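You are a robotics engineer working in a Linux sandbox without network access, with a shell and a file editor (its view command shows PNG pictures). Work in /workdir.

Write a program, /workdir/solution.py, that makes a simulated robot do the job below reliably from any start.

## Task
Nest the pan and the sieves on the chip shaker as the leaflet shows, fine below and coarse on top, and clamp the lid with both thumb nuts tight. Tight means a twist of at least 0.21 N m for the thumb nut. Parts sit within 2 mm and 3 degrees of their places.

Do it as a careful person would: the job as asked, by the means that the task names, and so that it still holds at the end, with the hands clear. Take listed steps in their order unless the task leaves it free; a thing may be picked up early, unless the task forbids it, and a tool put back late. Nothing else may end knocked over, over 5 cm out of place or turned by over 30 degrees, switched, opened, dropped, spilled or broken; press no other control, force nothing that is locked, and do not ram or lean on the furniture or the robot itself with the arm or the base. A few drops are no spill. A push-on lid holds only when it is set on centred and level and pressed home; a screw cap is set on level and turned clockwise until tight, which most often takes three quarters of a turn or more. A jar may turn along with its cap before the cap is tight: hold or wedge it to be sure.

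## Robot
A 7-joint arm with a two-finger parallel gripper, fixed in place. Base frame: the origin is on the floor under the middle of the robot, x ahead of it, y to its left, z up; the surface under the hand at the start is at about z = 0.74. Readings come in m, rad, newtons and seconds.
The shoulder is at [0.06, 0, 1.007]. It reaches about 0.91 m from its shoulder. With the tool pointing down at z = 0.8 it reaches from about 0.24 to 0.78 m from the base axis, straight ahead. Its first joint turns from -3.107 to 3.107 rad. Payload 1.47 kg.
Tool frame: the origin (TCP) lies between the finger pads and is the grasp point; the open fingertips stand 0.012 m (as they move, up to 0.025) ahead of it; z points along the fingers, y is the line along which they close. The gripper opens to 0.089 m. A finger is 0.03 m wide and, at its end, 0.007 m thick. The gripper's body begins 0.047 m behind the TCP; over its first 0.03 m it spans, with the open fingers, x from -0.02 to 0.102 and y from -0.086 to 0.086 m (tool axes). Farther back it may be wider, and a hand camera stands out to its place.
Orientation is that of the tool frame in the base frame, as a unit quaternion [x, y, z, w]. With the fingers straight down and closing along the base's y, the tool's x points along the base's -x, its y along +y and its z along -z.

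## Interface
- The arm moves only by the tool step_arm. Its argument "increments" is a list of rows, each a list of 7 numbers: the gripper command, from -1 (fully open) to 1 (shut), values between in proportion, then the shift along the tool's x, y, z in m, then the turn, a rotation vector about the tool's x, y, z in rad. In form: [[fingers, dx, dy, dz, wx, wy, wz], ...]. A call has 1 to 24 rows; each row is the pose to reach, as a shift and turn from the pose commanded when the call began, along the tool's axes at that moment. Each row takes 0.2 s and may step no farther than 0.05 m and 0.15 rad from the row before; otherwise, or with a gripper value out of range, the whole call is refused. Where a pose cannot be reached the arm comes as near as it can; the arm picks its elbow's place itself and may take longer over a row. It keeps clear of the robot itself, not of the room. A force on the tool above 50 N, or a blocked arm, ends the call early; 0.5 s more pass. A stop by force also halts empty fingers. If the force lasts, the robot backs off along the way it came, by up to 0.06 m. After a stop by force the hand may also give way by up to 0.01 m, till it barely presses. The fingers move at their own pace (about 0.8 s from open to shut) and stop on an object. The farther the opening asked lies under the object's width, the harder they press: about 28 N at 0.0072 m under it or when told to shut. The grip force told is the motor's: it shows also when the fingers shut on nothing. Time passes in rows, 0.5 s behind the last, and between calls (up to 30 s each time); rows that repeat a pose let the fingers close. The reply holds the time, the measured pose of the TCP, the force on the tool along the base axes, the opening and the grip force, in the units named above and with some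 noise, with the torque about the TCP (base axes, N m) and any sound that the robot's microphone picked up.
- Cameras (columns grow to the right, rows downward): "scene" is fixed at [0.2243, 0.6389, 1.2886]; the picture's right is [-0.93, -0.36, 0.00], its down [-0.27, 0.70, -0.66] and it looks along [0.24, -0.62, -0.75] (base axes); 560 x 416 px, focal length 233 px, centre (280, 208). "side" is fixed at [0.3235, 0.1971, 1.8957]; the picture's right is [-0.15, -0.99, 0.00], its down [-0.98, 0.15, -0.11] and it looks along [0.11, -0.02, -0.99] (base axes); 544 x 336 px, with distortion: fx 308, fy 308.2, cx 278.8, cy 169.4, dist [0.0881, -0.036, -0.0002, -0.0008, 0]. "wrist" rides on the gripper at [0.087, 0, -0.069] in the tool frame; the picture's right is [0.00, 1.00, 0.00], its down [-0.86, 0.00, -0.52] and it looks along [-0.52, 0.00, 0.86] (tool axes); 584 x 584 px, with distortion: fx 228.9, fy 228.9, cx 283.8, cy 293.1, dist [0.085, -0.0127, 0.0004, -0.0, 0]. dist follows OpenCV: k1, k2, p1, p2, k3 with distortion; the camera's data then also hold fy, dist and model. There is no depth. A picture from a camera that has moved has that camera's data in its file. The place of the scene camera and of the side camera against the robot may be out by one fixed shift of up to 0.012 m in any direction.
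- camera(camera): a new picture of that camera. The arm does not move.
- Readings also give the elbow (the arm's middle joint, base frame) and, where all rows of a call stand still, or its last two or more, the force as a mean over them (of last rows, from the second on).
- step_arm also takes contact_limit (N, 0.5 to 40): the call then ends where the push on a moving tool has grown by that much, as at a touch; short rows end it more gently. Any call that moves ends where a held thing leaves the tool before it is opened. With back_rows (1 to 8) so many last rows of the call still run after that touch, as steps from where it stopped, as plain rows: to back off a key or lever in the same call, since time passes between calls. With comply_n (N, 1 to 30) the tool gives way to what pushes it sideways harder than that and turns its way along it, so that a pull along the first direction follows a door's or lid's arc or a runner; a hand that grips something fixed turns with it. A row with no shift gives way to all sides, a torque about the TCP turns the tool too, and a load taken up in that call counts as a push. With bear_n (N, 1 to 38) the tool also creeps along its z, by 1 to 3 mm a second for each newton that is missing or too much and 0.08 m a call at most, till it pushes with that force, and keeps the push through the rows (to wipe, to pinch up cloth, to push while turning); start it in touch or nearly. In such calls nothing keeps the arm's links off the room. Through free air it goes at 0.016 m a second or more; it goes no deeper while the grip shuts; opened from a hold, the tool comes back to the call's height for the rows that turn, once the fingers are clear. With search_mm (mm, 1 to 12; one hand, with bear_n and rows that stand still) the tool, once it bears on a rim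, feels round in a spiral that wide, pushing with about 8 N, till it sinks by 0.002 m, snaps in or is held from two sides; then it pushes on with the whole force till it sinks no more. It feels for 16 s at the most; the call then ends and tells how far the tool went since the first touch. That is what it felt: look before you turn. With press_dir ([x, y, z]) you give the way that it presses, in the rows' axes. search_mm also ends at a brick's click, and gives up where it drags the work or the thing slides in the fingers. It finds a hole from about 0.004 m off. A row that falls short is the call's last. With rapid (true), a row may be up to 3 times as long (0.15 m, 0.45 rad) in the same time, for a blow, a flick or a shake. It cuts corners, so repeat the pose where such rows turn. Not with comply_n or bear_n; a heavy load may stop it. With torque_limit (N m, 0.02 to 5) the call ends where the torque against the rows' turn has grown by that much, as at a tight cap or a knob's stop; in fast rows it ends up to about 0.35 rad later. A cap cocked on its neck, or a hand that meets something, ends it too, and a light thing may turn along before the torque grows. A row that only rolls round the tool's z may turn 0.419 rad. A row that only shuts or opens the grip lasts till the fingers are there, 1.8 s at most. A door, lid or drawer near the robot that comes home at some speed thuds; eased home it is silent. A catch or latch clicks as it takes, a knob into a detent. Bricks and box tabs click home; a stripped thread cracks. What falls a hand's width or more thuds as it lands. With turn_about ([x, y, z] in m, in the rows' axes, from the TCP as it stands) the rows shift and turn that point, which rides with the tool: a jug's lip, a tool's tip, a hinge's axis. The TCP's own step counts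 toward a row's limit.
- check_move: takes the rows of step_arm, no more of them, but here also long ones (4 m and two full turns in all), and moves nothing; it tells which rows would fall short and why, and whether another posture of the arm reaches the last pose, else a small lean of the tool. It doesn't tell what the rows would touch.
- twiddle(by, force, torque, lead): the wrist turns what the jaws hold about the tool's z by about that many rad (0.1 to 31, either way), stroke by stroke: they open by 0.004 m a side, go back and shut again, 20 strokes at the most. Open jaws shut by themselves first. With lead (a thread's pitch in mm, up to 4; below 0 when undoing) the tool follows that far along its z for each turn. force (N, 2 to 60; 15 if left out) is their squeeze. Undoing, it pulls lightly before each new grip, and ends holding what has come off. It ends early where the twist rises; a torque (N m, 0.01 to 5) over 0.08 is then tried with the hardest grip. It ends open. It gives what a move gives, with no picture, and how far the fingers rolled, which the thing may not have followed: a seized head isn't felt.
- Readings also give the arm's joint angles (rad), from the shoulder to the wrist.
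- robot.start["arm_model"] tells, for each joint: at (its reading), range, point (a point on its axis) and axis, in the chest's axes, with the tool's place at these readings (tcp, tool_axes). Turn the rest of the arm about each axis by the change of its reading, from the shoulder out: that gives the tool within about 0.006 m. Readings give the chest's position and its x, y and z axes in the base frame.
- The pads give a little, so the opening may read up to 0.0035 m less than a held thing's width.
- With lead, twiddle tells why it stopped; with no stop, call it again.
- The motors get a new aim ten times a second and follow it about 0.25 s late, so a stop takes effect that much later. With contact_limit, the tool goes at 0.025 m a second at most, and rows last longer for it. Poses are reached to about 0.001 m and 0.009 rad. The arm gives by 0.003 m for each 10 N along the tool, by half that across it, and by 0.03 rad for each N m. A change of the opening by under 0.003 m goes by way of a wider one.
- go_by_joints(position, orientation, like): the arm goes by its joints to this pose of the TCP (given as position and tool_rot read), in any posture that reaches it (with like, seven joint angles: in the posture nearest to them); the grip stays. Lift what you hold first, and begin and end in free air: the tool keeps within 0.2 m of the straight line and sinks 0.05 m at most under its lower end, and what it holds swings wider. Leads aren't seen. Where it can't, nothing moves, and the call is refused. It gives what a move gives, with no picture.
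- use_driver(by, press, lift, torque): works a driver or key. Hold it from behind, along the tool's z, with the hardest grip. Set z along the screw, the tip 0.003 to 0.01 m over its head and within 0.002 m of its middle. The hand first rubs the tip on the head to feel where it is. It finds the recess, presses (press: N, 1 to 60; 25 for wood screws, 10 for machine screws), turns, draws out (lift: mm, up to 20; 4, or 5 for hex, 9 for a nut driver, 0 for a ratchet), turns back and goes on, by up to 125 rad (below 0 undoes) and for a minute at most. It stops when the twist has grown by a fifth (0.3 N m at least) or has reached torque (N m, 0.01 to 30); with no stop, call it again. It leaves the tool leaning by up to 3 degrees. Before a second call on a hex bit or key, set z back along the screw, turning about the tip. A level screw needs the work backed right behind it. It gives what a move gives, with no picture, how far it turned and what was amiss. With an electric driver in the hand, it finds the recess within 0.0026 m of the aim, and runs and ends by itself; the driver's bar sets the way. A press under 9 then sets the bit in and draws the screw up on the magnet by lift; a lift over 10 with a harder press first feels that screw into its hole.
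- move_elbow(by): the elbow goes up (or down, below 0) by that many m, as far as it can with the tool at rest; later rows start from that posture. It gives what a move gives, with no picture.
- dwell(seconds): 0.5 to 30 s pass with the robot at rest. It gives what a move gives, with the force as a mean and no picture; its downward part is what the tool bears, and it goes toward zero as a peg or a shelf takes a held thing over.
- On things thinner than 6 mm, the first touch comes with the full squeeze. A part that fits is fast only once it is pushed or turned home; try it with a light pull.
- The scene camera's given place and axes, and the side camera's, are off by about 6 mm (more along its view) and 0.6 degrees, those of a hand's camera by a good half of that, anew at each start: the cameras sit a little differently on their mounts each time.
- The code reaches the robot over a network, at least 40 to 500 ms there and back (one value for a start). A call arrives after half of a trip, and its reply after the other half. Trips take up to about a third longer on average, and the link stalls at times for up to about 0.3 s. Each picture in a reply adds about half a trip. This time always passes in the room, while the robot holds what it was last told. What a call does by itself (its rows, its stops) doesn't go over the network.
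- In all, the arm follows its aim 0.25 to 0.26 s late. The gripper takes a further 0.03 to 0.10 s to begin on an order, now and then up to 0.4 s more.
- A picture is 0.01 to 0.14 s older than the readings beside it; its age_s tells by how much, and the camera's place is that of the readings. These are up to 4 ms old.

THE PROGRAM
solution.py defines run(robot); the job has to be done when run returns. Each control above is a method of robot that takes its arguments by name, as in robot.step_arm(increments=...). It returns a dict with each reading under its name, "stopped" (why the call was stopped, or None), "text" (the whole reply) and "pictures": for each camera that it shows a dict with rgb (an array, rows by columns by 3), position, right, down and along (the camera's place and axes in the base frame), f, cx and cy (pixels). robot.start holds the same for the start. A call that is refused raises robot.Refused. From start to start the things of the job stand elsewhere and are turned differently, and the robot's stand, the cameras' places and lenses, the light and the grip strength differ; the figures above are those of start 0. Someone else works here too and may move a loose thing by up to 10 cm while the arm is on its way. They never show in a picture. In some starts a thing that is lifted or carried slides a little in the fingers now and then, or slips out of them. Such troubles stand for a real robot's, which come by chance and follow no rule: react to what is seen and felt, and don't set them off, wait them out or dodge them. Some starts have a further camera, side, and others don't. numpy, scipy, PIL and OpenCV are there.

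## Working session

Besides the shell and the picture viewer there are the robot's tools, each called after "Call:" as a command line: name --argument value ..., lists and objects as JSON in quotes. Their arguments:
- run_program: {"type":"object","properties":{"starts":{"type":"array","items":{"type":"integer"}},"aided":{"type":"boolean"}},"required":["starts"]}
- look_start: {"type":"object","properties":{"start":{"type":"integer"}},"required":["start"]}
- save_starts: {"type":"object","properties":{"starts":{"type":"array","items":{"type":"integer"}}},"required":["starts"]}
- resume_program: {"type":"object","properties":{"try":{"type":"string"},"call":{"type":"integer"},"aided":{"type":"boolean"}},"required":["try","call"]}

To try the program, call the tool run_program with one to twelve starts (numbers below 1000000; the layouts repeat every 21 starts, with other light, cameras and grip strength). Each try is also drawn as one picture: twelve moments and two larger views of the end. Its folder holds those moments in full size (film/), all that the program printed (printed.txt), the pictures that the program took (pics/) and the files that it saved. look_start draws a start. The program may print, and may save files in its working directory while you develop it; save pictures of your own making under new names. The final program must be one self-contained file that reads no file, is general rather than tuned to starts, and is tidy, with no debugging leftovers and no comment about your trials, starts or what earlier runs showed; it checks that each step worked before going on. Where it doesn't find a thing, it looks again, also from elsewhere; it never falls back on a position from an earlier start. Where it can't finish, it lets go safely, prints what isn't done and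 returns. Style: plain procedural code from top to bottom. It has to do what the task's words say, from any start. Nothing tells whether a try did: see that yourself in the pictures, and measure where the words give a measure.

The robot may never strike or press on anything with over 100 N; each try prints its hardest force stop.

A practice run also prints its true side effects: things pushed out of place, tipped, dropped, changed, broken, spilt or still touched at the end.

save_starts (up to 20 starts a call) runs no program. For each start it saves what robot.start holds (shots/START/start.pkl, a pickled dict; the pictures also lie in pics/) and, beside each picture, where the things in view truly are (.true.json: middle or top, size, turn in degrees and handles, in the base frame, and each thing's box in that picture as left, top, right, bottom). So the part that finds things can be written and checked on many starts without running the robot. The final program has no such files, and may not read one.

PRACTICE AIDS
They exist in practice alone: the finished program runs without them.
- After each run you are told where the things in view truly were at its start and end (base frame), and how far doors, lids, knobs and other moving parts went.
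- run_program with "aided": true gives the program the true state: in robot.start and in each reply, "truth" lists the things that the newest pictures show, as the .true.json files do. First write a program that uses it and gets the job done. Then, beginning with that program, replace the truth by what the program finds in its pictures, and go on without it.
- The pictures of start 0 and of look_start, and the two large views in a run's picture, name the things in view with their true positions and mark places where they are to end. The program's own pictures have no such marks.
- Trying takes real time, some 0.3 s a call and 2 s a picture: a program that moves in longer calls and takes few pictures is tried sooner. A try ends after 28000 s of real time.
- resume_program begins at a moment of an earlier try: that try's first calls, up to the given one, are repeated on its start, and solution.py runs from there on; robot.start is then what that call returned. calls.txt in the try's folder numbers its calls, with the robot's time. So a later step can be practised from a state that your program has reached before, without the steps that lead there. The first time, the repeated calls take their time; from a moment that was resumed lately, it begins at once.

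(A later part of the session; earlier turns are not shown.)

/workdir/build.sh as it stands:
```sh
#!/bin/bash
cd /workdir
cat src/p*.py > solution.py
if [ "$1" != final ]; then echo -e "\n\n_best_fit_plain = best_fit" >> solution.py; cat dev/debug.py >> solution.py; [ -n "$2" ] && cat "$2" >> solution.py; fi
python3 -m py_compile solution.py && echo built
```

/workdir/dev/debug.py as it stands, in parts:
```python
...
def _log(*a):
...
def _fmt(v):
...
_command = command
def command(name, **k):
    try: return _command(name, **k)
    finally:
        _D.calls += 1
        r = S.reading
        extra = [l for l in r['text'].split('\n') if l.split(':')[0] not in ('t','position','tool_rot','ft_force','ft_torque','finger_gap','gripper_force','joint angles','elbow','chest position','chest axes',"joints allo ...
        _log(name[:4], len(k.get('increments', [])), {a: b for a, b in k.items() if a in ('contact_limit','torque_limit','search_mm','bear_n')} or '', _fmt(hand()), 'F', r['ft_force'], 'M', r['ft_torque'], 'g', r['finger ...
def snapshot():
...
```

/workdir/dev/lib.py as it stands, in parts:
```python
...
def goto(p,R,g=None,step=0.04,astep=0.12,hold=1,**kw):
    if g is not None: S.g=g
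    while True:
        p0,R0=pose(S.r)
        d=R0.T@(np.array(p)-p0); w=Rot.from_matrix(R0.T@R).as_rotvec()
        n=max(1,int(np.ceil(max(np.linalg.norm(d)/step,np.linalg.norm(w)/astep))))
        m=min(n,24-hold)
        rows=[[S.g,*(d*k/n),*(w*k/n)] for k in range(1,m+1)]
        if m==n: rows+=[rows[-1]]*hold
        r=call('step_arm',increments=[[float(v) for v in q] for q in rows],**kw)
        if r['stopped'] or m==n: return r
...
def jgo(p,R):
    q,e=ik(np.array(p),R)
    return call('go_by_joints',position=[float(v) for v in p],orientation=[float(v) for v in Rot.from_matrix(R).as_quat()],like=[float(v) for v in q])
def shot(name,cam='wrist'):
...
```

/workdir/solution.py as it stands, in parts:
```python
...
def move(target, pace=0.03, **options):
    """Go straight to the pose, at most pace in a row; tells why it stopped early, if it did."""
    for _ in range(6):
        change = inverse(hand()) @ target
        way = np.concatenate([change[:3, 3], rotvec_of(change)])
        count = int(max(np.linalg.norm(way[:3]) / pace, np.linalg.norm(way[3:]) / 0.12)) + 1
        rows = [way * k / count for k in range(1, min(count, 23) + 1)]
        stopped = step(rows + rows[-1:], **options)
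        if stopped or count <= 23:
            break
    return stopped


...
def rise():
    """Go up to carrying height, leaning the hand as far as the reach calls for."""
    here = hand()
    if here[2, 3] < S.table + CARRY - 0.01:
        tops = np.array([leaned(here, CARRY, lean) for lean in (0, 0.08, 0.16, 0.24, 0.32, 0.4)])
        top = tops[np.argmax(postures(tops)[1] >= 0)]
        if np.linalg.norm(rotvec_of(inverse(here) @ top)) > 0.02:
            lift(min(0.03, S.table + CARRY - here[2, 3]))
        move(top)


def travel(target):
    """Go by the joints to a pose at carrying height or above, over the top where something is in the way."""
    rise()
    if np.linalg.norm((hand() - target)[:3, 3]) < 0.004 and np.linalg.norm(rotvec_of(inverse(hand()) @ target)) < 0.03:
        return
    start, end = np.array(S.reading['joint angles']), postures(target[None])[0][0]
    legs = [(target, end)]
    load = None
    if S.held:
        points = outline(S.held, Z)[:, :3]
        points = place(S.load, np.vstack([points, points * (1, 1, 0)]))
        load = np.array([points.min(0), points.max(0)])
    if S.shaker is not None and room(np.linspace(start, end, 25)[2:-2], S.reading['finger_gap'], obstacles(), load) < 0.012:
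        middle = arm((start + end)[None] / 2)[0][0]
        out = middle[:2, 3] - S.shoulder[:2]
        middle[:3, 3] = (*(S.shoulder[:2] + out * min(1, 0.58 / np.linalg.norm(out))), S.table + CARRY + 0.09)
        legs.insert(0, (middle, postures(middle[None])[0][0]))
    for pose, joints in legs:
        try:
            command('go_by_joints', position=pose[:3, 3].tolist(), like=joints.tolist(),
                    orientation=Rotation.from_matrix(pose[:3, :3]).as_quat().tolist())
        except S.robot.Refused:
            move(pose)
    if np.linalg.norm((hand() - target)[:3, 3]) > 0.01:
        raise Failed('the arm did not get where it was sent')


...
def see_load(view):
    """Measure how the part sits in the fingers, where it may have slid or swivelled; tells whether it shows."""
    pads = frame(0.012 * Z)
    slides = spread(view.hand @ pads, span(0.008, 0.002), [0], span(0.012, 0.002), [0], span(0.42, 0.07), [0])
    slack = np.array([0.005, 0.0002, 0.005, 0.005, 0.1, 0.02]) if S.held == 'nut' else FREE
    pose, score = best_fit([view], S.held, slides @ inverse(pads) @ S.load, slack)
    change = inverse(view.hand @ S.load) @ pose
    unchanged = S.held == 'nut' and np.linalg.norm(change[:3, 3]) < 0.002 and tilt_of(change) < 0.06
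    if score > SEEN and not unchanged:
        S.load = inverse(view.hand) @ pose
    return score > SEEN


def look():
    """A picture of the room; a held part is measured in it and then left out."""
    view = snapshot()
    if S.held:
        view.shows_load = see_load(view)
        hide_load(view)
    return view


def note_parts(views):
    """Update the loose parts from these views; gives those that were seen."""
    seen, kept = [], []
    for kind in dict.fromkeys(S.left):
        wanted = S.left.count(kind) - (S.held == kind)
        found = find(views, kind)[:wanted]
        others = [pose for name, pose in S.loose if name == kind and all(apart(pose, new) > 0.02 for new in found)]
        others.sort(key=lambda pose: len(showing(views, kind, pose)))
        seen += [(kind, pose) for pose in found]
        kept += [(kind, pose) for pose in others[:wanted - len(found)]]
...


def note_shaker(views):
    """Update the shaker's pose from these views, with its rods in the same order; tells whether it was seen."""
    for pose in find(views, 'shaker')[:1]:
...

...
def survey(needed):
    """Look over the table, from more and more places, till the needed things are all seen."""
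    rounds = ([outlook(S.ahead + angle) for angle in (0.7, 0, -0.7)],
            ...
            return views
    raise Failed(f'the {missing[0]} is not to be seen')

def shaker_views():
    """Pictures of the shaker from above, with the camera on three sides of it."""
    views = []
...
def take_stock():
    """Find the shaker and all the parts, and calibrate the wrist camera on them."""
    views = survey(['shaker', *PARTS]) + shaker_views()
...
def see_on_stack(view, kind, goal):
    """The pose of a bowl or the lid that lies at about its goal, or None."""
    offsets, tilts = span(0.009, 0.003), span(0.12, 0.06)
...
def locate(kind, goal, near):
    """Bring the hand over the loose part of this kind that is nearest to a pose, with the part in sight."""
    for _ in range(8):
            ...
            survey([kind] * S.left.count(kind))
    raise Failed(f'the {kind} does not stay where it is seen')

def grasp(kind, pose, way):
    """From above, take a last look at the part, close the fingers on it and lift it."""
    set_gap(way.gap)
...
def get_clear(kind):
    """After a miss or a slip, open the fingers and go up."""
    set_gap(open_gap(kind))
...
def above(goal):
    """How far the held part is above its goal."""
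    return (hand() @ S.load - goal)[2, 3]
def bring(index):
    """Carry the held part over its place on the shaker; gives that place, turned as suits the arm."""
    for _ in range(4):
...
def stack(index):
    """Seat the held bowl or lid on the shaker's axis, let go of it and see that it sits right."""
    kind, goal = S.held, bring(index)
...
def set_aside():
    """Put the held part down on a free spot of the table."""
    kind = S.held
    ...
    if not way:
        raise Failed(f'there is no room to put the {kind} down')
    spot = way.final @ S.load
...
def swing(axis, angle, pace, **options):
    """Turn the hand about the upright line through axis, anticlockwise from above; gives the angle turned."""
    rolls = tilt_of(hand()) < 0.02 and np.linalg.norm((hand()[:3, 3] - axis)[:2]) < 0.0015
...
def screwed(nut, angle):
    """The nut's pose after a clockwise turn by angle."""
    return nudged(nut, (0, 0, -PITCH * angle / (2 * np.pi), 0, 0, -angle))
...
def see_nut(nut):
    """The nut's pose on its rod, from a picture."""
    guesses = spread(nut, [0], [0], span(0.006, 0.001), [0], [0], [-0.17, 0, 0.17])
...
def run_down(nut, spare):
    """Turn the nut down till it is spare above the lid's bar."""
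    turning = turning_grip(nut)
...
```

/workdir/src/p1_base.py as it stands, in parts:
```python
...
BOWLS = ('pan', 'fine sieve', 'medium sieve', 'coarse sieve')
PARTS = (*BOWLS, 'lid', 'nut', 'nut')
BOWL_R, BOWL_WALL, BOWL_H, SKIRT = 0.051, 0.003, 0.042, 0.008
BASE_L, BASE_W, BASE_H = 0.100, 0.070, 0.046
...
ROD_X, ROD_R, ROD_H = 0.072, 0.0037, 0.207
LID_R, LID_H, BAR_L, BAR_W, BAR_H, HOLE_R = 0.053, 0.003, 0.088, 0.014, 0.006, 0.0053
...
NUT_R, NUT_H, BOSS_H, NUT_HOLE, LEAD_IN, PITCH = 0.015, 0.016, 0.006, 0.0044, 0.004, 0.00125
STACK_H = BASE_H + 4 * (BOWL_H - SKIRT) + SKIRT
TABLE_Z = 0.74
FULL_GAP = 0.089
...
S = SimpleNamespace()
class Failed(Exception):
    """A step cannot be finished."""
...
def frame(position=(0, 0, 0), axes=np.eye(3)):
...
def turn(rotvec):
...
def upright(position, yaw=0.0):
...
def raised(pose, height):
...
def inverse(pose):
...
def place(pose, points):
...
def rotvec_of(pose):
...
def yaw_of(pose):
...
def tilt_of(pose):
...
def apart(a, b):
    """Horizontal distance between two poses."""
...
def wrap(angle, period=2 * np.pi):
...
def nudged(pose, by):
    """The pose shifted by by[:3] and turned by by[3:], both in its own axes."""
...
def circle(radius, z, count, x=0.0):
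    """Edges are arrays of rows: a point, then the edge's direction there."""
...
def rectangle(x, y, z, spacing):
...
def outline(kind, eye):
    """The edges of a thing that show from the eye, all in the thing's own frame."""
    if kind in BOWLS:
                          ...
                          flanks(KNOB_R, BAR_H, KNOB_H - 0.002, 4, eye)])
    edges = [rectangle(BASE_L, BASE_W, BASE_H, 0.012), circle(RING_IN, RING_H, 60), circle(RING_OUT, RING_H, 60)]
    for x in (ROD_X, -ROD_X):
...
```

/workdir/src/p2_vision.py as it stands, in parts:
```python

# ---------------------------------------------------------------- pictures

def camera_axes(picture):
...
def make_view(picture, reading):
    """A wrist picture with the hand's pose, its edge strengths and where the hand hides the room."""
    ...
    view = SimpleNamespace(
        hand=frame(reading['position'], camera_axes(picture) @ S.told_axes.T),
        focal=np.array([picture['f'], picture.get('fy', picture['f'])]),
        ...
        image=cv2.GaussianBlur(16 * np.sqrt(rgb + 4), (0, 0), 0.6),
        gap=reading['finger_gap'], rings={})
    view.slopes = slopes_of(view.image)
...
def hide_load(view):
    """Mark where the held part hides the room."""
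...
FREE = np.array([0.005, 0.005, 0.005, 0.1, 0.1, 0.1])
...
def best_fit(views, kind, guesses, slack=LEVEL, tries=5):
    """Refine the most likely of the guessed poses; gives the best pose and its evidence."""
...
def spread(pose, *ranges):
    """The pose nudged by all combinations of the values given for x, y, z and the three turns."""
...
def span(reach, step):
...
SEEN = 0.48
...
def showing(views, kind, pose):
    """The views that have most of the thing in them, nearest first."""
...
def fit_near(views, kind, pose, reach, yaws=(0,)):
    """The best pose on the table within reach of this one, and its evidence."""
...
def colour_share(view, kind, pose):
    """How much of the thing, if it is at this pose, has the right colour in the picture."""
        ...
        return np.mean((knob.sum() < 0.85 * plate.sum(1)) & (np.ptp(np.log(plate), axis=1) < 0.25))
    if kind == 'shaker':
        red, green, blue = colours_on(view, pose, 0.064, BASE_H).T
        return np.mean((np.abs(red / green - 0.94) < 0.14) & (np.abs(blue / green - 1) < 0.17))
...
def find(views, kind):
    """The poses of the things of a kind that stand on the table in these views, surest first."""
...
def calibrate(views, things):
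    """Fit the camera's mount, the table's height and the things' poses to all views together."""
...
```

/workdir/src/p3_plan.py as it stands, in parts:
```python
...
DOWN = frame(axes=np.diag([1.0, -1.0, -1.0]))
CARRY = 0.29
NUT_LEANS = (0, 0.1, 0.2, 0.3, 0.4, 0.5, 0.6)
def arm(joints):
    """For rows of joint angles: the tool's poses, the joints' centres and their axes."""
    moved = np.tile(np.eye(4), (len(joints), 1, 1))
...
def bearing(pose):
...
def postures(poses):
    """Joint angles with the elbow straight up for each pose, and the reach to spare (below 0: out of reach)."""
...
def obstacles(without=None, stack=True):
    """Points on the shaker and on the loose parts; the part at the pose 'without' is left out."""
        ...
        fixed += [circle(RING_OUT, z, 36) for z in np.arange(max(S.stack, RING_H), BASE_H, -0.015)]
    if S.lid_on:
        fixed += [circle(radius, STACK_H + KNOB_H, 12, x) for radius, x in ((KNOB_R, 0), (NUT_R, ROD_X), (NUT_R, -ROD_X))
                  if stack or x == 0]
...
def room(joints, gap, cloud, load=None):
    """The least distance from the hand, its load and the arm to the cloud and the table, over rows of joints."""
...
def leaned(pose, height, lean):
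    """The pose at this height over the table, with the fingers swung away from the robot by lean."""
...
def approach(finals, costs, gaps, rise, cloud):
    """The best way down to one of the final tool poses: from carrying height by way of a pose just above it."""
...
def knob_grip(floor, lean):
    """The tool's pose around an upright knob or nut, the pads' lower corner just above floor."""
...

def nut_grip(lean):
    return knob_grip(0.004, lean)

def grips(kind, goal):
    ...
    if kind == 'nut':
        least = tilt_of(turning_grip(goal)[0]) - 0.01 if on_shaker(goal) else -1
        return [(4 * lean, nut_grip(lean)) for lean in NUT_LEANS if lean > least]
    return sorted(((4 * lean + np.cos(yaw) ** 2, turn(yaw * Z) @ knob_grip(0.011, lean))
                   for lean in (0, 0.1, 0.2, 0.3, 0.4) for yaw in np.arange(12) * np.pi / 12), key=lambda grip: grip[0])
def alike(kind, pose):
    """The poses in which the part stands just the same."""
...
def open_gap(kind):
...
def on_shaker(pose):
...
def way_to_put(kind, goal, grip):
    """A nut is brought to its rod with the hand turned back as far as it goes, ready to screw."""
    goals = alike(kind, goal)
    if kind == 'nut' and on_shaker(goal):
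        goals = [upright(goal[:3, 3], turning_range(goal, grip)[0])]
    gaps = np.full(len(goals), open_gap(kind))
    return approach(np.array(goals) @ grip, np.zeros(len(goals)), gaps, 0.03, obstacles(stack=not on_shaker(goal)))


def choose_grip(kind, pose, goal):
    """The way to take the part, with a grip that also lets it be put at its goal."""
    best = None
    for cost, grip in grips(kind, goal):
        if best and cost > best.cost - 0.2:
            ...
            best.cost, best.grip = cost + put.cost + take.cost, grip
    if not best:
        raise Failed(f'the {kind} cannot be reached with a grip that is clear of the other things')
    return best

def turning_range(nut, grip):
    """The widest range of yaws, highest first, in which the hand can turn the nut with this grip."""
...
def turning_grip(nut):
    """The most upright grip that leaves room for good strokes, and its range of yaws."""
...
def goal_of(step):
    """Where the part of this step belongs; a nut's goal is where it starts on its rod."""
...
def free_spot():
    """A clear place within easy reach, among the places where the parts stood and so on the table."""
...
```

```bash
cd /workdir; cp -r src src_bak_014; python3 - <<'EOF'
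import re
def sub(f, old, new, count=1):
    s = open(f).read()
    assert old in s, (f, old)
    open(f, 'w').write(s.replace(old, new, count))

# ---- base: the lid stands for the shaker once it hides it
sub('src/p1_base.py', """    edges = [rectangle(BASE_L, BASE_W, BASE_H, 0.012),""",
"""    if S.lid is not None:
        edges = outline('lid', place(inverse(S.lid), eye[None])[0])
        return np.hstack([place(S.lid, edges[:, :3]), edges[:, 3:] @ S.lid[:3, :3].T])
    edges = [rectangle(BASE_L, BASE_W, BASE_H, 0.012),""")
sub('src/p1_base.py', '''"""The edges of a thing that show from the eye, all in the thing's own frame."""''',
'''"""The edges of a thing that show from the eye, all in its own frame; a closed shaker shows its lid."""''')

sub('src/p2_vision.py', """    if kind == 'shaker':
        red,""", """    if kind == 'shaker' and S.lid is not None:
        return colour_share(view, 'lid', pose @ S.lid)
    if kind == 'shaker':
        red,""")

sub('src/p3_plan.py', "    if S.lid_on:\n", "    if S.lid is not None:\n")
sub('src/p3_plan.py', """def nut_grip(lean):
    return knob_grip(0.004, lean)""", """def nut_grip(lean):
    return knob_grip(0.003, lean)""")
sub('src/p3_plan.py', '''    """A nut is brought to its rod with the hand turned back as far as it goes, ready to screw."""
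    goals = alike(kind, goal)
    if kind == 'nut' and on_shaker(goal):
        goals = [upright(goal[:3, 3], turning_range(goal, grip)[0])]
    gaps = np.full(len(goals), open_gap(kind))
    return approach(np.array(goals) @ grip, np.zeros(len(goals)), gaps, 0.03, obstacles(stack=not on_shaker(goal)))
''', '''    """A nut is brought to its rod with the hand turned back as far as it goes, ready to screw."""
    goals = alike(kind, goal)
    costs = np.zeros(len(goals))
    if kind == 'nut' and on_shaker(goal):
        high, low = turning_range(goal, grip)
        if high - low < 1.2:
            return None
        costs = np.linspace(0, 0.6, 6)
        goals = [upright(goal[:3, 3], high - cost * (high - low)) for cost in costs]
    gaps = np.full(len(goals), open_gap(kind))
    return approach(np.array(goals) @ grip, costs, gaps, 0.03, obstacles(stack=not on_shaker(goal)))
''')
sub('src/p3_plan.py', '''    """The way to take the part, with a grip that also lets it be put at its goal."""''',
'''    """The way to take the part, with a grip that also lets it be put at its goal; None if there is none."""''')
sub('src/p3_plan.py', """    if not best:
        raise Failed(f'the {kind} cannot be reached with a grip that is clear of the other things')
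""", "")
sub('src/p3_plan.py', """        least = tilt_of(turning_grip(goal)[0]) - 0.01 if on_shaker(goal) else -1
        return [(4 * lean, nut_grip(lean)) for lean in NUT_LEANS if lean > least]
""", """        return [(4 * lean, nut_grip(lean)) for lean in NUT_LEANS]
""")
EOF
cat > src/p4_act.py <<'EOF'


# ---------------------------------------------------------------- moving

def hand():
    return frame(S.reading['position'], Rotation.from_quat(S.reading['tool_rot']).as_matrix())


def grip_width(kind):
    return {'nut': 0.029, 'lid': 0.025}.get(kind, 0.004)


def close_to(a, b, distance, angle):
    return np.linalg.norm((a - b)[:3, 3]) < distance and np.linalg.norm(rotvec_of(inverse(a) @ b)) < angle


def command(name, aim, **arguments):
    """Run a control that takes the hand to aim; notices when the part has left the fingers.

    Rows count from the pose last commanded, so that is kept in S.aim.
    """
    S.reading = getattr(S.robot, name)(**arguments)
    relaxed = hand() @ frame(-(S.reading['ft_force'] @ hand()[:3, :3]) * (0.00015, 0.00015, 0.0003))
    S.aim = aim if not S.reading['stopped'] and close_to(aim, relaxed, 0.002, 0.03) else relaxed
    if S.held and S.reading['finger_gap'] < 0.6 * grip_width(S.held):
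        S.loose.append((S.held, upright((*(hand() @ S.load)[:2, 3], S.table))))
        S.held = None
        raise Lost
    return S.reading['stopped']


def step(rows, **options):
    fingers = float(np.clip(1 - 2 * S.gap / FULL_GAP, -1, 1))
    increments = [[fingers, *np.round(row, 6).tolist()] for row in rows]
    return command('step_arm', nudged(S.aim, rows[-1]), increments=increments, **options)


def set_gap(gap):
    if gap != S.gap:
        S.gap = gap
        step(np.zeros((2, 6)))


def move(target, pace=0.03, **options):
    """Go straight to the pose, at most pace in a row; tells why it stopped early, if it did."""
    for _ in range(6):
        change = inverse(S.aim) @ target
        way = np.concatenate([change[:3, 3], rotvec_of(change)])
        count = int(max(np.linalg.norm(way[:3]) / pace, np.linalg.norm(way[3:]) / 0.12)) + 1
        rows = [way * k / count for k in range(1, min(count, 23) + 1)]
        stopped = step(rows + rows[-1:], **options)
        if stopped or count <= 23:
            break
    return stopped


def lift(height, pace=0.015, **options):
    return move(raised(S.aim, height), pace, **options)


def rise():
    """Go up to carrying height, leaning the hand as far as the reach calls for."""
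    here = S.aim
    if here[2, 3] < S.table + CARRY - 0.01:
        tops = np.array([leaned(here, CARRY, lean) for lean in (0, 0.08, 0.16, 0.24, 0.32, 0.4)])
        top = tops[np.argmax(postures(tops)[1] >= 0)]
        if not close_to(here, top, 1, 0.02):
            lift(min(0.03, S.table + CARRY - here[2, 3]))
        move(top)


def travel(target):
    """Go by the joints to a pose at carrying height or above, over the top where something is in the way."""
    rise()
    if close_to(hand(), target, 0.004, 0.03):
        return
    start, end = np.array(S.reading['joint angles']), postures(target[None])[0][0]
    legs = [(target, end)]
    load = None
    if S.held:
        points = outline(S.held, Z)[:, :3]
        points = place(S.load, np.vstack([points, points * (1, 1, 0)]))
        load = np.array([points.min(0), points.max(0)])
    if S.shaker is not None and room(np.linspace(start, end, 25)[2:-2], S.reading['finger_gap'], obstacles(), load) < 0.012:
        middle = arm((start + end)[None] / 2)[0][0]
        out = middle[:2, 3] - S.shoulder[:2]
        middle[:3, 3] = (*(S.shoulder[:2] + out * min(1, 0.58 / np.linalg.norm(out))), S.table + CARRY + 0.09)
        legs.insert(0, (middle, postures(middle[None])[0][0]))
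    for pose, joints in legs:
        try:
            command('go_by_joints', pose, position=pose[:3, 3].tolist(), like=joints.tolist(),
                    orientation=Rotation.from_matrix(pose[:3, :3]).as_quat().tolist())
        except S.robot.Refused:
            move(pose)
    if not close_to(hand(), target, 0.01, 0.1):
        raise Failed('the arm did not get where it was sent')


# ---------------------------------------------------------------- keeping track of the things

def snapshot():
    return make_view(S.robot.camera(camera='wrist')['pictures']['wrist'], S.reading)


def see_load(view):
    """Measure how the part sits in the fingers, where it may have slid or swivelled; tells whether it shows."""
    pads = frame(0.012 * Z)
    slides = spread(view.hand @ pads, span(0.008, 0.002), [0], span(0.012, 0.002), [0], span(0.42, 0.07), [0])
    slack = np.array([0.005, 0.0002, 0.005, 0.005, 0.1, 0.02]) if S.held == 'nut' else FREE
    pose, score = best_fit([view], S.held, slides @ inverse(pads) @ S.load, slack)
    load = inverse(view.hand) @ pose
    # A nut is too small for its distance to be told well: it has moved only if it has done so across the view.
    sight = (S.load - S.mount)[:3, 3]
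    across = np.linalg.norm(np.cross((load - S.load)[:3, 3], sight)) / np.linalg.norm(sight)
    if score > SEEN and (S.held != 'nut' or across > 0.0015 or tilt_of(inverse(S.load) @ load) > 0.1):
        S.load = load
    return score > SEEN


def look():
    """A picture of the room; a held part is measured in it and then left out."""
    view = snapshot()
    if S.held:
        view.shows_load = see_load(view)
        hide_load(view)
    return view


def note_parts(views):
    """Update the loose parts from these views; gives those that were seen."""
    seen, kept = [], []
    for kind in dict.fromkeys(S.left):
        wanted = S.left.count(kind) - (S.held == kind)
        found = find(views, kind)[:wanted]
        others = [pose for name, pose in S.loose if name == kind and all(apart(pose, new) > 0.02 for new in found)]
        others.sort(key=lambda pose: len(showing(views, kind, pose)))
        seen += [(kind, pose) for pose in found]
        kept += [(kind, pose) for pose in others[:wanted - len(found)]]
    S.loose = seen + kept
    return seen


def note_shaker(views):
    """Update the shaker's pose from these views, with its rods in the same order; tells whether it was seen."""
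    for pose in find(views, 'shaker')[:1]:
        if S.shaker is not None and abs(wrap(yaw_of(pose) - yaw_of(S.shaker))) > np.pi / 2:
            pose = pose @ turn(np.pi * Z)
        S.shaker = pose
        return True
    return False


def outlook(angle, out=0.5, height=0.38, lean=0.35):
    position = (*(S.shoulder[:2] + out * np.array([np.cos(angle), np.sin(angle)])), S.table + height)
    return upright(position, angle) @ DOWN @ turn(lean * Y)


def survey(needed):
    """Look over the table, from more and more places, till the needed things are all seen."""
    rounds = ([outlook(S.ahead + angle) for angle in (0.7, 0, -0.7)],
              [outlook(S.ahead + angle, 0.34, 0.36, 0.2) for angle in (-1.1, -0.35, 0.35, 1.1)],
              [outlook(S.ahead + angle, 0.68, 0.36, 0.5) for angle in (1.3, 0.8, 0.3, -0.3, -0.8, -1.3)])
    views = []
    for poses in rounds:
        rise()
        if not S.held:
            set_gap(FULL_GAP if views else 0.01)
        for pose in sorted(poses, key=lambda pose: abs(bearing(pose) - np.sign(bearing(hand()) - S.ahead) * np.pi)):
            travel(pose)
            views.append(look())
        names = ['shaker'] if 'shaker' in needed and note_shaker(views) else []
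        names += [kind for kind, _ in note_parts(views)]
        missing = [kind for kind in needed if names.count(kind) < needed.count(kind)]
        if not missing:
            return views
    raise Failed(f'the {missing[0]} is not to be seen')


def shaker_views():
    """Pictures of the shaker from above, with the camera on three sides of it."""
    views = []
    for swing in (1.9, 0, -1.9):
        out = np.linalg.norm(S.shaker[:2, 3] - S.shoulder[:2])
        travel(outlook(bearing(S.shaker), min(out, 0.63), CARRY + 0.02 * bool(S.stack or S.held), 0) @ turn(swing * Z))
        views.append(look())
    return views


def take_stock():
    """Find the shaker and all the parts, and calibrate the wrist camera on them."""
    views = survey(['shaker', *PARTS]) + shaker_views()
    S.shaker, *poses = calibrate(views, [('shaker', S.shaker)] + S.loose)
    S.loose = [(kind, pose) for (kind, _), pose in zip(S.loose, poses)]
    S.on_table = [pose[:2, 3] for pose in poses]


def shaker_stays(view):
    """Whether the shaker is where it was; if this picture leaves a doubt, it is found and measured anew."""
    pose, score = fit_near([view], 'shaker', S.shaker, 0.006)
    if score > SEEN and close_to(pose, S.shaker, 0.002, 0.03):
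        return True
    before = S.shaker
    pose, score = fit_near(shaker_views(), 'shaker', before, 0.012, span(0.06, 0.03))
    if score < SEEN:
        survey(['shaker'])
        pose, score = fit_near(shaker_views(), 'shaker', S.shaker, 0.012, span(0.06, 0.03))
    S.shaker = before if close_to(pose, before, 0.001, 0.015) else pose
    return False


def see_on_stack(view, kind, goal):
    """The pose of a bowl or the lid that lies at about its goal, or None."""
    offsets, tilts = span(0.009, 0.003), span(0.12, 0.06)
    pose, score = best_fit([view], kind, spread(goal, offsets, offsets, [0, 0.004, 0.008], tilts, tilts, [0]), FREE)
    return pose if score > 0.55 and colour_share(view, kind, pose) > 0.5 else None


# ---------------------------------------------------------------- taking a part

def locate(kind, goal, near):
    """Bring the hand over the loose part of this kind that is nearest to a pose, with the part in sight."""
    for _ in range(8):
        pose = min((pose for name, pose in S.loose if name == kind), key=lambda pose: apart(pose, near))
        way = choose_grip(kind, pose, goal)
        out = np.clip(np.linalg.norm(pose[:2, 3] - S.shoulder[:2]), 0.35, 0.63)
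        travel(way.hover if way else outlook(bearing(pose), out, 0.33, 0.2))
        if on_shaker(pose) and pose[2, 3] > S.table + 0.02:
            return pose
        seen = [new for name, new in note_parts([look()]) if name == kind]
        if any(apart(new, pose) < 0.005 for new in seen):
            return min(seen, key=lambda new: apart(new, pose))
        if all(apart(new, pose) > 0.15 for new in seen):
            survey([kind] * S.left.count(kind))
    raise Failed(f'the {kind} does not stay where it is seen')


def grasp(kind, pose, way):
    """From above, take a last look at the part, close the fingers on it and lift it."""
    set_gap(way.gap)
    travel(way.hover)
    move(raised(way.final, 0.055))
    seen, score = fit_near([look()], kind, pose, 0.006, {'lid': span(0.06, 0.03), 'nut': span(0.17, 0.17)}.get(kind, [0]))
    if score < 0.55:
        raise Lost
    final = (frame((seen - pose)[:3, 3]) if kind in BOWLS else seen @ inverse(pose)) @ way.final
    move(raised(final, 0.035))
    if move(final, 0.005, contact_limit=4) and (hand() - final)[2, 3] > 0.002:
        raise Lost
    set_gap(0)
    if abs(S.reading['finger_gap'] / grip_width(kind) - 1) > (1.2 if kind in BOWLS else 0.15):
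        raise Lost
    S.held, S.load = kind, frame((inverse(hand()) @ final)[:3, 3] * (1, 0, 1)) @ inverse(way.grip)
    S.loose = [(name, other) for name, other in S.loose if other is not pose]
    lift(0.055)
    if not look().shows_load:
        lift(-0.055, 0.004, contact_limit=3)
        let_go()
        S.loose.append((kind, pose))
        raise Lost
    move(way.hover)


def fetch(kind, goal, near):
    """Pick a part up for its goal; if no grip serves for both ends of the way, it is first put elsewhere."""
    pose = locate(kind, goal, near)
    direct = choose_grip(kind, pose, goal)
    way = direct or choose_grip(kind, pose, free_spot())
    if not way:
        raise Failed(f'the {kind} cannot be reached with a grip that is clear of the other things')
    grasp(kind, pose, way)
    if not direct:
        set_aside()
        raise Lost


def let_go():
    kind, S.held = S.held, None
    set_gap(open_gap(kind))


def get_clear(kind):
    """After a miss or a slip, open the fingers and go up."""
    set_gap(open_gap(kind))
    rise()


# ---------------------------------------------------------------- putting a part in its place

# Where to try a part that does not go into its seat, around where the seat is taken to be.
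PROBES = np.vstack([np.zeros(6), circle(0.0012, 0, 6), circle(0.0024, 0, 10)])[:, :3]


def above(goal):
    """How far the held part is above its goal."""
    return (hand() @ S.load - goal)[2, 3]


def put(pose, pace=0.03, **options):
    """Move the held part to this pose."""
    return move(pose @ inverse(S.load), pace, **options)


def bring(index):
    """Carry the held part over its place on the shaker; gives that place, turned as suits the arm."""
    checked = False
    for _ in range(3):
        way = way_to_put(S.held, goal_of(index), inverse(S.load))
        if not way:
            break
        goal = way.final @ S.load
        travel(way.hover)
        if checked or shaker_stays(look()):
            return goal
        checked = True
    set_aside()
    raise Lost


def insert(goal, depth):
    """Lower the held bowl or lid into its seat, which it enters depth above the goal."""
    put(raised(goal, depth + 0.012))
    for count, offset in enumerate(PROBES):
        if count % 4 == 0:
            look()
        put(raised(frame(offset) @ goal, depth + 0.003))
        put(raised(frame(offset) @ goal, -0.001), 0.0015, contact_limit=3)
        if above(goal) < depth - 0.003:
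            break
        lift(0.003)
    else:
        lift(0.012)
        set_aside()
        raise Lost
    for _ in range(3):
        if above(goal) < 0.001 and apart(hand() @ S.load, goal) < 0.0009:
            break
        put(raised(goal, max(above(goal), 0.002)), 0.001, contact_limit=3)
        lift(-0.001 - above(goal), 0.0015, contact_limit=3)


def stack(index):
    """Seat the held bowl or lid on the shaker's axis, let go of it and see that it sits right."""
    kind, goal = S.held, bring(index)
    insert(goal, ROD_H - STACK_H - LID_H if kind == 'lid' else SKIRT)
    let_go()
    lift(0.05)
    pose = see_on_stack(look(), kind, goal)
    if pose is None or apart(pose, goal) > 0.0018 or (pose - goal)[2, 3] > 0.003 or tilt_of(pose) > 0.045:
        S.loose.append((kind, goal if pose is None else pose))
        raise Lost
    return pose


def set_aside():
    """Put the held part down on a free spot of the table."""
    kind = S.held
    way = way_to_put(kind, free_spot(), inverse(S.load))
    if not way:
        raise Failed(f'there is no room to put the {kind} down')
    spot = way.final @ S.load
    travel(way.hover)
    look()
    put(raised(spot, 0.02))
    lift(-0.024, 0.002, contact_limit=3)
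    let_go()
    S.loose.append((kind, spot))
    lift(0.05)


# ---------------------------------------------------------------- the nuts

FLAT = np.pi / 6
SEAT_H = STACK_H + BAR_H
TIGHT = 0.36


def swing(axis, angle, pace, **options):
    """Turn the hand about the upright line through axis, anticlockwise from above; gives the angle turned."""
    rolls = tilt_of(S.aim) < 0.02 and np.linalg.norm((S.aim[:3, 3] - axis)[:2]) < 0.0012
    count = int(abs(angle) / (pace if rolls else min(pace, 0.14))) + 1
    turned, stopped = 0, None
    for rows in np.array_split(np.full(count, angle / count), max(count // 24, int(abs(angle) / 3.15)) + 1):
        start = S.aim
        centre = np.zeros(3) if rolls else place(inverse(start), axis[None])[0]
        spins = np.outer(np.cumsum(rows), -Z if rolls else Z @ start[:3, :3])
        rows = np.hstack([centre - Rotation.from_rotvec(spins).apply(centre), spins])
        stopped = step([*rows, rows[-1]], **options)
        turned += wrap(yaw_of(S.aim @ inverse(start)) - np.sign(angle)) + np.sign(angle)
        if stopped:
            break
    return turned, stopped


def swing_to(axis, yaw, grip, high, low):
    """Turn the hand within its range till the grip's nut has this yaw."""
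    middle = (high + low) / 2
    angle = yaw - middle - wrap(yaw_of(S.aim @ inverse(grip)) - middle)
    if abs(angle) > 0.05:
        swing(axis, angle, 0.4)


def screwed(nut, angle):
    """The nut's pose after a clockwise turn by angle."""
    return nudged(nut, (0, 0, -PITCH * angle / (2 * np.pi), 0, 0, -angle))


def start_nut(index):
    """Set the held nut on its rod and turn it till the thread holds it; gives its pose."""
    goal = bring(index)
    for attempt in range(4):
        put(raised(goal, LEAD_IN + 0.012))
        look()
        put(raised(goal, LEAD_IN + 0.005))
        put(raised(goal, -0.005), 0.0015, contact_limit=3)
        if above(goal) > 0.001 or attempt:
            step(np.zeros((2, 6)), bear_n=8, search_mm=5 + attempt, press_dir=(-Z @ hand()[:3, :3]).tolist())
        axis, grip = (goal if apart(hand() @ S.load, goal) > 0.001 else hand() @ S.load)[:3, 3], inverse(S.load)
        high, low = turning_range(goal, grip)
        swing_to(axis, high, grip, high, low)
        lift(-0.002, 0.001, contact_limit=3)
        turned, _ = swing(axis, -min(high - low, np.pi), 0.14, torque_limit=0.15)
        if lift(0.005, 0.001, contact_limit=5):
            let_go()
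            return screwed(upright(goal[:3, 3], high), -turned)
        lift(0.012)
        swing_to(axis, high - (high - yaw_of(goal)) % (2 * np.pi) * (wrap(high - yaw_of(goal)) > 0), grip, high, low)
    set_aside()
    raise Lost


def see_nut(nut):
    """The nut's pose on its rod, from a picture."""
    guesses = spread(nut, [0], [0], span(0.006, 0.001), [0], [0], [-0.17, 0, 0.17])
    return best_fit([look()], 'nut', guesses, np.array([0, 0, 0.005, 0, 0, 0.1]))


def twist(nut):
    """The torque with which the nut resists a clockwise turn."""
    return (S.reading['ft_torque'] + np.cross((hand() - nut)[:3, 3], S.reading['ft_force']))[2]


def stroke(nut, turning, angle, pace, torque):
    """Grip the nut on two flats and turn it clockwise; gives its new pose and whether it bore the torque."""
    grip, high, low = turning
    start = high - (high - yaw_of(nut)) % FLAT
    nut, angle = upright(nut[:3, 3], start), min(angle, start - low, np.pi)
    swing_to(nut[:3, 3], start, *turning)
    if not close_to(S.aim, nut @ grip, 0.0005, 0.01):
        move(nut @ grip)
    set_gap(0)
    if abs(S.reading['finger_gap'] - grip_width('nut')) > 0.004:
        raise Failed('a nut is not on its rod')
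    stops = 0
    while stops < 2 and angle > 0.02:
        limit = float(np.clip(torque - twist(nut), 0.1, 1))
        turned, stopped = swing(nut[:3, 3], -min(angle, 22.9 * pace), pace, torque_limit=limit)
        nut, angle, stops = screwed(nut, -turned), angle + min(turned, -0.02), stops + 1 if stopped else 0
    set_gap(0.044)
    return nut, stops == 2


def run_down(nut, spare):
    """Turn the nut down till it is spare above the lid's bar."""
    turning = turning_grip(nut)
    move(upright(nut[:3, 3], yaw_of(hand() @ DOWN)) @ turning[0])
    for count in range(40):
        left = (nut[2, 3] - S.table - SEAT_H - spare) / PITCH * 2 * np.pi
        if left < 0.5:
            return nut
        nut, stopped = stroke(nut, turning, left, 0.28, 0.2)
        if stopped:
            return nut
    raise Failed('a nut does not go down its rod')


def tighten(nut):
    """Turn the nut till it bears the full torque; gives its new pose."""
    turning = turning_grip(nut)
    grip, high, low = turning
    if apart(hand(), nut) > 0.03:
        finals = np.array([upright(nut[:3, 3], yaw) @ grip for yaw in np.linspace(high, (high + low) / 2, 5)])
        way = approach(finals, np.arange(5.0), [open_gap('nut')] * 5, 0.03, obstacles(stack=False))
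        travel(way.hover)
        move(raised(way.final, 0.02))
        move(way.final, 0.004, contact_limit=4)
    for _ in range(20):
        nut, stopped = stroke(nut, turning, np.pi, 0.08, TIGHT)
        if stopped:
            see_nut(nut)
            return nut
    raise Failed('a nut does not get tight')
EOF
cat > src/p5_setup.py <<'EOF'


# ---------------------------------------------------------------- the job

def set_up(robot):
    """Take the arm's and the cameras' data from the start."""
    start = robot.start
    model, picture, scene = start['arm_model'], start['pictures']['wrist'], start['pictures']['scene']
    chest = frame(start['chest position'])
    S.robot, S.reading, S.gap = robot, start, start['finger_gap']
    S.aim = hand()
    S.at, S.limits, S.axes = (np.array(model[key], float) for key in ('at', 'range', 'axis'))
    S.axes /= np.linalg.norm(S.axes, axis=1, keepdims=True)
    S.points = place(chest, np.array(model['point']))
    S.tool_at = chest @ frame(model['tcp'], Rotation.from_matrix(np.transpose(model['tool_axes'])).as_matrix())
    S.shoulder = S.points[1]
    S.arm_length = np.linalg.norm(np.diff(S.points[[1, 3, 5]], axis=0), axis=1).sum()
    S.mount = inverse(hand()) @ frame(picture['position'], camera_axes(picture))
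    S.told_axes = S.mount[:3, :3].copy()
    S.ahead = bearing(frame(scene['position'] + scene['along'] * (TABLE_Z - scene['position'][2]) / scene['along'][2]))
    S.table, S.shaker, S.stack, S.lid = TABLE_Z, None, 0, None
    S.loose, S.left = [], list(PARTS)
    S.held, S.load = None, None


def persist(kind, action):
    """Do the action, again if the part is missed or slips; gives its result."""
    for _ in range(8):
        try:
            return action()
        except Lost:
            get_clear(kind)
    raise Failed(f'the {kind} could not be brought to its place')


def bring_closer():
    """Move the nuts that the finished stack would bar the way to."""
    S.stack, S.lid = STACK_H, frame(STACK_H * Z)
    barred = [pose for kind, pose in S.loose
              if kind == 'nut' and not choose_grip(kind, pose, goal_of(5)) and not choose_grip(kind, pose, free_spot())]
    S.stack, S.lid = 0, None
    for pose in barred:
        persist('nut', lambda: (fetch('nut', free_spot(), pose), set_aside()))


def fit_part(index):
    fetch(PARTS[index], goal_of(index), goal_of(index))
    return start_nut(index) if PARTS[index] == 'nut' else stack(index)


def do_job():
    lift(max(0, S.table + 0.36 - hand()[2, 3]), 0.03)
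    take_stock()
    bring_closer()
    nuts = []
    for index, kind in enumerate(PARTS):
        pose = persist(kind, lambda: fit_part(index))
        S.left.remove(kind)
        if kind in BOWLS:
            S.stack = goal_of(index)[2, 3] - S.table + BOWL_H
        elif kind == 'lid':
            S.lid = inverse(S.shaker) @ upright((*pose[:2, 3], S.table + STACK_H), yaw_of(pose))
        else:
            nuts.append(run_down(pose, 0.0005))
    for i in (1, 0, 1):
        nuts[i] = tighten(nuts[i])
    return nuts


def run(robot):
    set_up(robot)
    try:
        do_job()
    except Failed as reason:
        print('Not done:', reason)
    rise()
EOF
python3 - <<'EOF'
s=open('/workdir/dev/debug.py').read()
s=s.replace("def command(name, **k):\n    try: return _command(name, **k)","def command(name, aim, **k):\n    try: return _command(name, aim, **k)")
s=s.replace("_fmt(hand()), 'F'","_fmt(hand()), 'e', np.round((hand()-aim)[:3,3]*1000,1).tolist(), 'F'").replace(", 'j3', r['joint angles'][2]","")
s=s.replace("(r['stopped'] or '')[:70]","(r['stopped'] or '')[:50]")
open('/workdir/dev/debug.py','w').write(s)
EOF
cat > dev/ex8.py <<'EOF'

_do_job = do_job
def do_job():
    nuts = _do_job()
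    if round(S.shaker[0, 3] * 100) % 2: return
    nut = nuts[1]; turning = turning_grip(nut); grip, high, low = turning
    _log('STRIP TEST')
    for k in range(3):
        start = high - (high - yaw_of(nut)) % FLAT
        nut = upright(nut[:3, 3], start)
        swing_to(nut[:3, 3], start, *turning); move(nut @ grip); set_gap(0)
        for j in range(min(15, int((start - low) / 0.15))):
            t, _ = swing(nut[:3, 3], -0.15, 0.05); nut = screwed(nut, -t); _log('twist', round(twist(nut), 3))
        set_gap(0.044)
EOF
./build.sh dbg dev/ex8.py; cat t11.py
```

```text
built
exec(open('dev/util.py').read())
for s in map(int,sys.argv[1:]):
    st=setup(s); T=truth(s)
    tools,c,a=arm(np.array([st['joint angles']])); e=inverse(tools[0])@hand()
    P=lambda t:upright((*t['centre'][:2],0.74),np.radians(t['yaw']))
    S.loose=[(NAMES.get(t['name'],t['name']),P(t)) for t in T if t['name']!='chip shaker']
    S.shaker=[P(t) for t in T if t['name']=='chip shaker'][0]
    sc=st['pictures']['scene']; aim=sc['position']+sc['along']*(0.74-sc['position'][2])/sc['along'][2]
    bs=[bearing(p) for k,p in S.loose]
    out=f'{s:2d} fk {np.abs(e[:3,3]).max()*1000:.1f} {np.abs(rotvec_of(e)).max()*1000:.1f} aim {min(bs)-bearing(frame(aim)):.2f} {max(bs)-bearing(frame(aim)):.2f} |'
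    t0=time.time()
    for i,kind in enumerate(list(S.left)):
        item=[x for x in S.loose if x[0]==kind][0]
        goal=raised(S.shaker,BASE_H+i*0.034) if i<4 else raised(S.shaker,STACK_H) if i==4 else S.shaker@frame((ROD_X*(1 if i==5 else -1),0,ROD_H-0.004))
        try:
            w=choose_grip(kind,item[1],goal)
            S.loose=[x for x in S.loose if x is not item]
            p=way_to_put(kind,goal,w.grip)
            out+=f' {kind[:4]} L{tilt_of(w.final):.1f}/{tilt_of(w.hover):.1f} c{w.clear*1000:.0f},{p.clear*1000:.0f}'
            if kind=='lid': out+=f' y{np.degrees(np.arctan2(w.grip[1,0],w.grip[0,0])):.0f}'
            if kind=='nut':
                g,hi,lo=turning_grip(goal); out+=f' S{tilt_of(g):.1f},{hi-lo:.1f}'
        except Failed as f: out+=f' {kind} FAIL'
        if i<4: S.stack=BASE_H+i*0.034+BOWL_H
        if i==4: S.lid_on=True
    print(out,f'{time.time()-t0:.1f}s')
```

```bash
cd /workdir; python3 - <<'EOF'
def sub(f, old, new, count=1):
    s = open(f).read()
    assert old in s, (f, old)
    open(f, 'w').write(s.replace(old, new, count))
sub('src/p4_act.py', """            return screwed(upright(goal[:3, 3], high), -turned)
        lift(0.012)
        swing_to(axis, high - (high - yaw_of(goal)) % (2 * np.pi) * (wrap(high - yaw_of(goal)) > 0), grip, high, low)
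""", """            return screwed(upright(goal[:3, 3], yaw_of(hand() @ S.load) - turned), -turned)
        lift(0.008)
        swing(axis, -turned, 0.4)
""")
sub('t11.py', "S.lid_on=True", "S.lid=frame(STACK_H*Z)")
sub('t11.py', "except Failed as f", "except (Failed,AttributeError) as f")
sub('t11.py', "out+=f' S{tilt_of(g):.1f},{hi-lo:.1f}'", "h2,l2=turning_range(goal,w.grip); out+=f' R{h2-l2:.1f} S{tilt_of(g):.1f},{hi-lo:.1f}'")
EOF
./build.sh dbg dev/ex8.py; (python3 t11.py 0 1 2 3 4 5 6 7 8 9 > /tmp/o1 & python3 t11.py 10 11 12 13 14 15 16 17 18 19 20 > /tmp/o2; wait); cat /tmp/o1 /tmp/o2 | sed 's/fk.*|//' | cut -c1-230
```

```text
built
 0  pan L0.0/0.0 c26,14 fine L0.0/0.0 c39,14 medi L0.0/0.0 c39,20 coar L0.1/0.3 c36,17 lid L0.0/0.0 c32,29 y90 nut L0.0/0.0 c20,21 R3.8 S0.0,3.8 nut L0.1/0.1 c24,18 R3.4 S0.0,3.8 5.1s
 1  pan L0.0/0.2 c39,14 fine L0.0/0.0 c39,14 medi L0.1/0.3 c36,37 coar L0.0/0.2 c39,52 lid L0.0/0.0 c32,29 y90 nut L0.0/0.0 c24,17 R3.8 S0.0,3.8 nut L0.0/0.2 c15,17 R3.8 S0.0,3.8 4.6s
 2  pan L0.1/0.3 c16,12 fine L0.0/0.0 c39,14 medi L0.3/0.5 c29,20 coar L0.0/0.2 c39,40 lid L0.0/0.0 c32,29 y90 nut L0.0/0.0 c16,15 R3.8 S0.0,3.8 nut L0.0/0.0 c24,16 R3.8 S0.0,3.8 4.3s
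 3  pan L0.0/0.0 c39,11 fine L0.0/0.0 c39,14 medi L0.3/0.5 c29,15 coar L0.0/0.0 c39,16 lid L0.1/0.1 c32,30 y90 nut L0.0/0.0 c24,21 R3.8 S0.0,3.8 nut L0.3/0.3 c23,15 R1.6 S0.4,2.0 5.3s
 4  pan L0.0/0.2 c39,14 fine L0.0/0.2 c39,14 medi L0.0/0.2 c39,15 coar L0.0/0.0 c39,40 lid L0.0/0.0 c32,29 y90 nut L0.0/0.2 c24,15 R3.8 S0.0,3.8 nut L0.0/0.0 c24,16 R3.8 S0.0,3.8 3.9s
 5  pan L0.2/0.4 c32,14 fine L0.0/0.0 c39,14 medi L0.5/0.7 c21,15 coar L0.0/0.2 c39,40 lid L0.0/0.0 c32,29 y90 nut L0.0/0.0 c17,15 R3.8 S0.0,3.8 nut L0.0/0.0 c24,16 R3.8 S0.0,3.8 4.7s
 6  pan L0.0/0.0 c39,14 fine L0.0/0.0 c33,13 medi L0.3/0.5 c29,20 coar L0.0/0.1 c39,17 lid L0.0/0.0 c32,29 y90 nut L0.0/0.0 c24,21 R3.8 S0.0,3.8 nut FAIL 6.6s
 7  pan L0.0/0.1 c39,14 fine L0.1/0.2 c20,13 medi L0.0/0.0 c39,20 coar L0.0/0.1 c39,17 lid L0.0/0.0 c32,29 y90 nut L0.0/0.0 c7,21 R3.8 S0.0,3.8 nut L0.0/0.0 c24,21 R3.8 S0.0,3.8 5.3s
 8  pan L0.0/0.0 c39,14 fine L0.0/0.2 c39,13 medi L0.6/0.8 c11,15 coar L0.0/0.0 c39,16 lid L0.0/0.0 c32,29 y90 nut L0.0/0.0 c24,20 R3.8 S0.0,3.8 nut L0.0/0.0 c24,20 R3.8 S0.0,3.8 4.5s
 9  pan L0.0/0.2 c39,14 fine L0.0/0.2 c39,14 medi L0.0/0.2 c39,33 coar L0.0/0.2 c29,42 lid L0.0/0.0 c32,29 y90 nut L0.0/0.0 c24,17 R3.8 S0.0,3.8 nut L0.0/0.0 c24,18 R3.8 S0.0,3.8 3.0s
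10  pan L0.0/0.1 c22,14 fine L0.0/0.2 c39,14 medi L0.2/0.4 c32,33 coar L0.0/0.0 c39,52 lid L0.0/0.0 c32,29 y90 nut L0.2/0.2 c23,21 R2.0 S0.2,2.0 nut L0.0/0.0 c24,15 R3.8 S0.0,3.8 3.8s
11  pan L0.2/0.4 c31,14 fine L0.0/0.0 c39,14 medi L0.0/0.0 c39,33 coar L0.0/0.2 c39,42 lid L0.0/0.0 c32,29 y90 nut L0.1/0.1 c24,21 R2.8 S0.1,2.8 nut L0.0/0.2 c24,16 R3.8 S0.0,3.8 3.8s
12  pan L0.4/0.6 c25,14 fine L0.0/0.1 c39,14 medi L0.0/0.0 c21,15 coar L0.0/0.1 c39,40 lid L0.0/0.0 c32,29 y90 nut L0.0/0.2 c20,15 R3.8 S0.0,3.8 nut L0.1/0.3 c24,16 R3.8 S0.0,3.8 4.1s
13  pan L0.0/0.1 c39,14 fine L0.0/0.0 c39,14 medi L0.0/0.0 c32,33 coar L0.1/0.3 c36,42 lid L0.0/0.0 c32,29 y90 nut L0.0/0.0 c24,18 R3.8 S0.0,3.8 nut L0.0/0.0 c24,17 R3.8 S0.0,3.8 3.7s
14  pan L0.0/0.0 c39,14 fine L0.1/0.3 c36,13 medi L0.0/0.1 c39,20 coar L0.0/0.2 c39,16 lid L0.0/0.0 c32,29 y90 nut L0.0/0.0 c24,21 R3.8 S0.0,3.8 nut L0.0/0.0 c24,21 R3.8 S0.0,3.8 4.6s
15  pan L0.0/0.2 c39,14 fine L0.0/0.0 c39,14 medi L0.0/0.0 c39,33 coar L0.0/0.0 c39,42 lid L0.0/0.0 c32,29 y90 nut L0.1/0.1 c24,21 R2.2 S0.1,2.2 nut L0.0/0.0 c24,16 R3.8 S0.0,3.8 3.4s
16  pan L0.0/0.0 c39,14 fine L0.0/0.2 c33,14 medi L0.0/0.0 c39,20 coar L0.0/0.0 c39,33 lid L0.0/0.0 c32,29 y90 nut L0.1/0.1 c24,16 R2.4 S0.1,2.4 nut L0.0/0.0 c24,21 R3.8 S0.0,3.8 3.8s
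17  pan L0.0/0.0 c39,14 fine L0.2/0.4 c32,13 medi L0.0/0.0 c39,20 coar L0.0/0.1 c39,16 lid L0.0/0.0 c32,29 y90 nut L0.0/0.0 c24,21 R3.8 S0.0,3.8 nut L0.0/0.0 c24,20 R3.8 S0.0,3.8 5.6s
18  pan L0.0/0.2 c39,14 fine L0.0/0.0 c39,14 medi L0.0/0.2 c39,15 coar L0.0/0.0 c39,40 lid L0.0/0.0 c32,29 y90 nut L0.0/0.0 c12,16 R3.8 S0.0,3.8 nut L0.0/0.0 c24,15 R3.8 S0.0,3.8 3.4s
19  pan L0.2/0.4 c32,14 fine L0.0/0.0 c39,14 medi L0.0/0.0 c31,33 coar L0.0/0.0 c39,42 lid L0.0/0.0 c32,29 y90 nut L0.0/0.1 c24,17 R3.8 S0.0,3.8 nut L0.0/0.0 c24,18 R3.8 S0.0,3.8 3.7s
20  pan L0.0/0.0 c39,14 fine L0.0/0.0 c39,14 medi L0.0/0.0 c39,32 coar L0.0/0.2 c39,42 lid L0.0/0.0 c32,29 y90 nut L0.0/0.2 c12,19 R3.8 S0.0,3.8 nut L0.0/0.0 c16,20 R3.8 S0.0,3.8 3.2s
```

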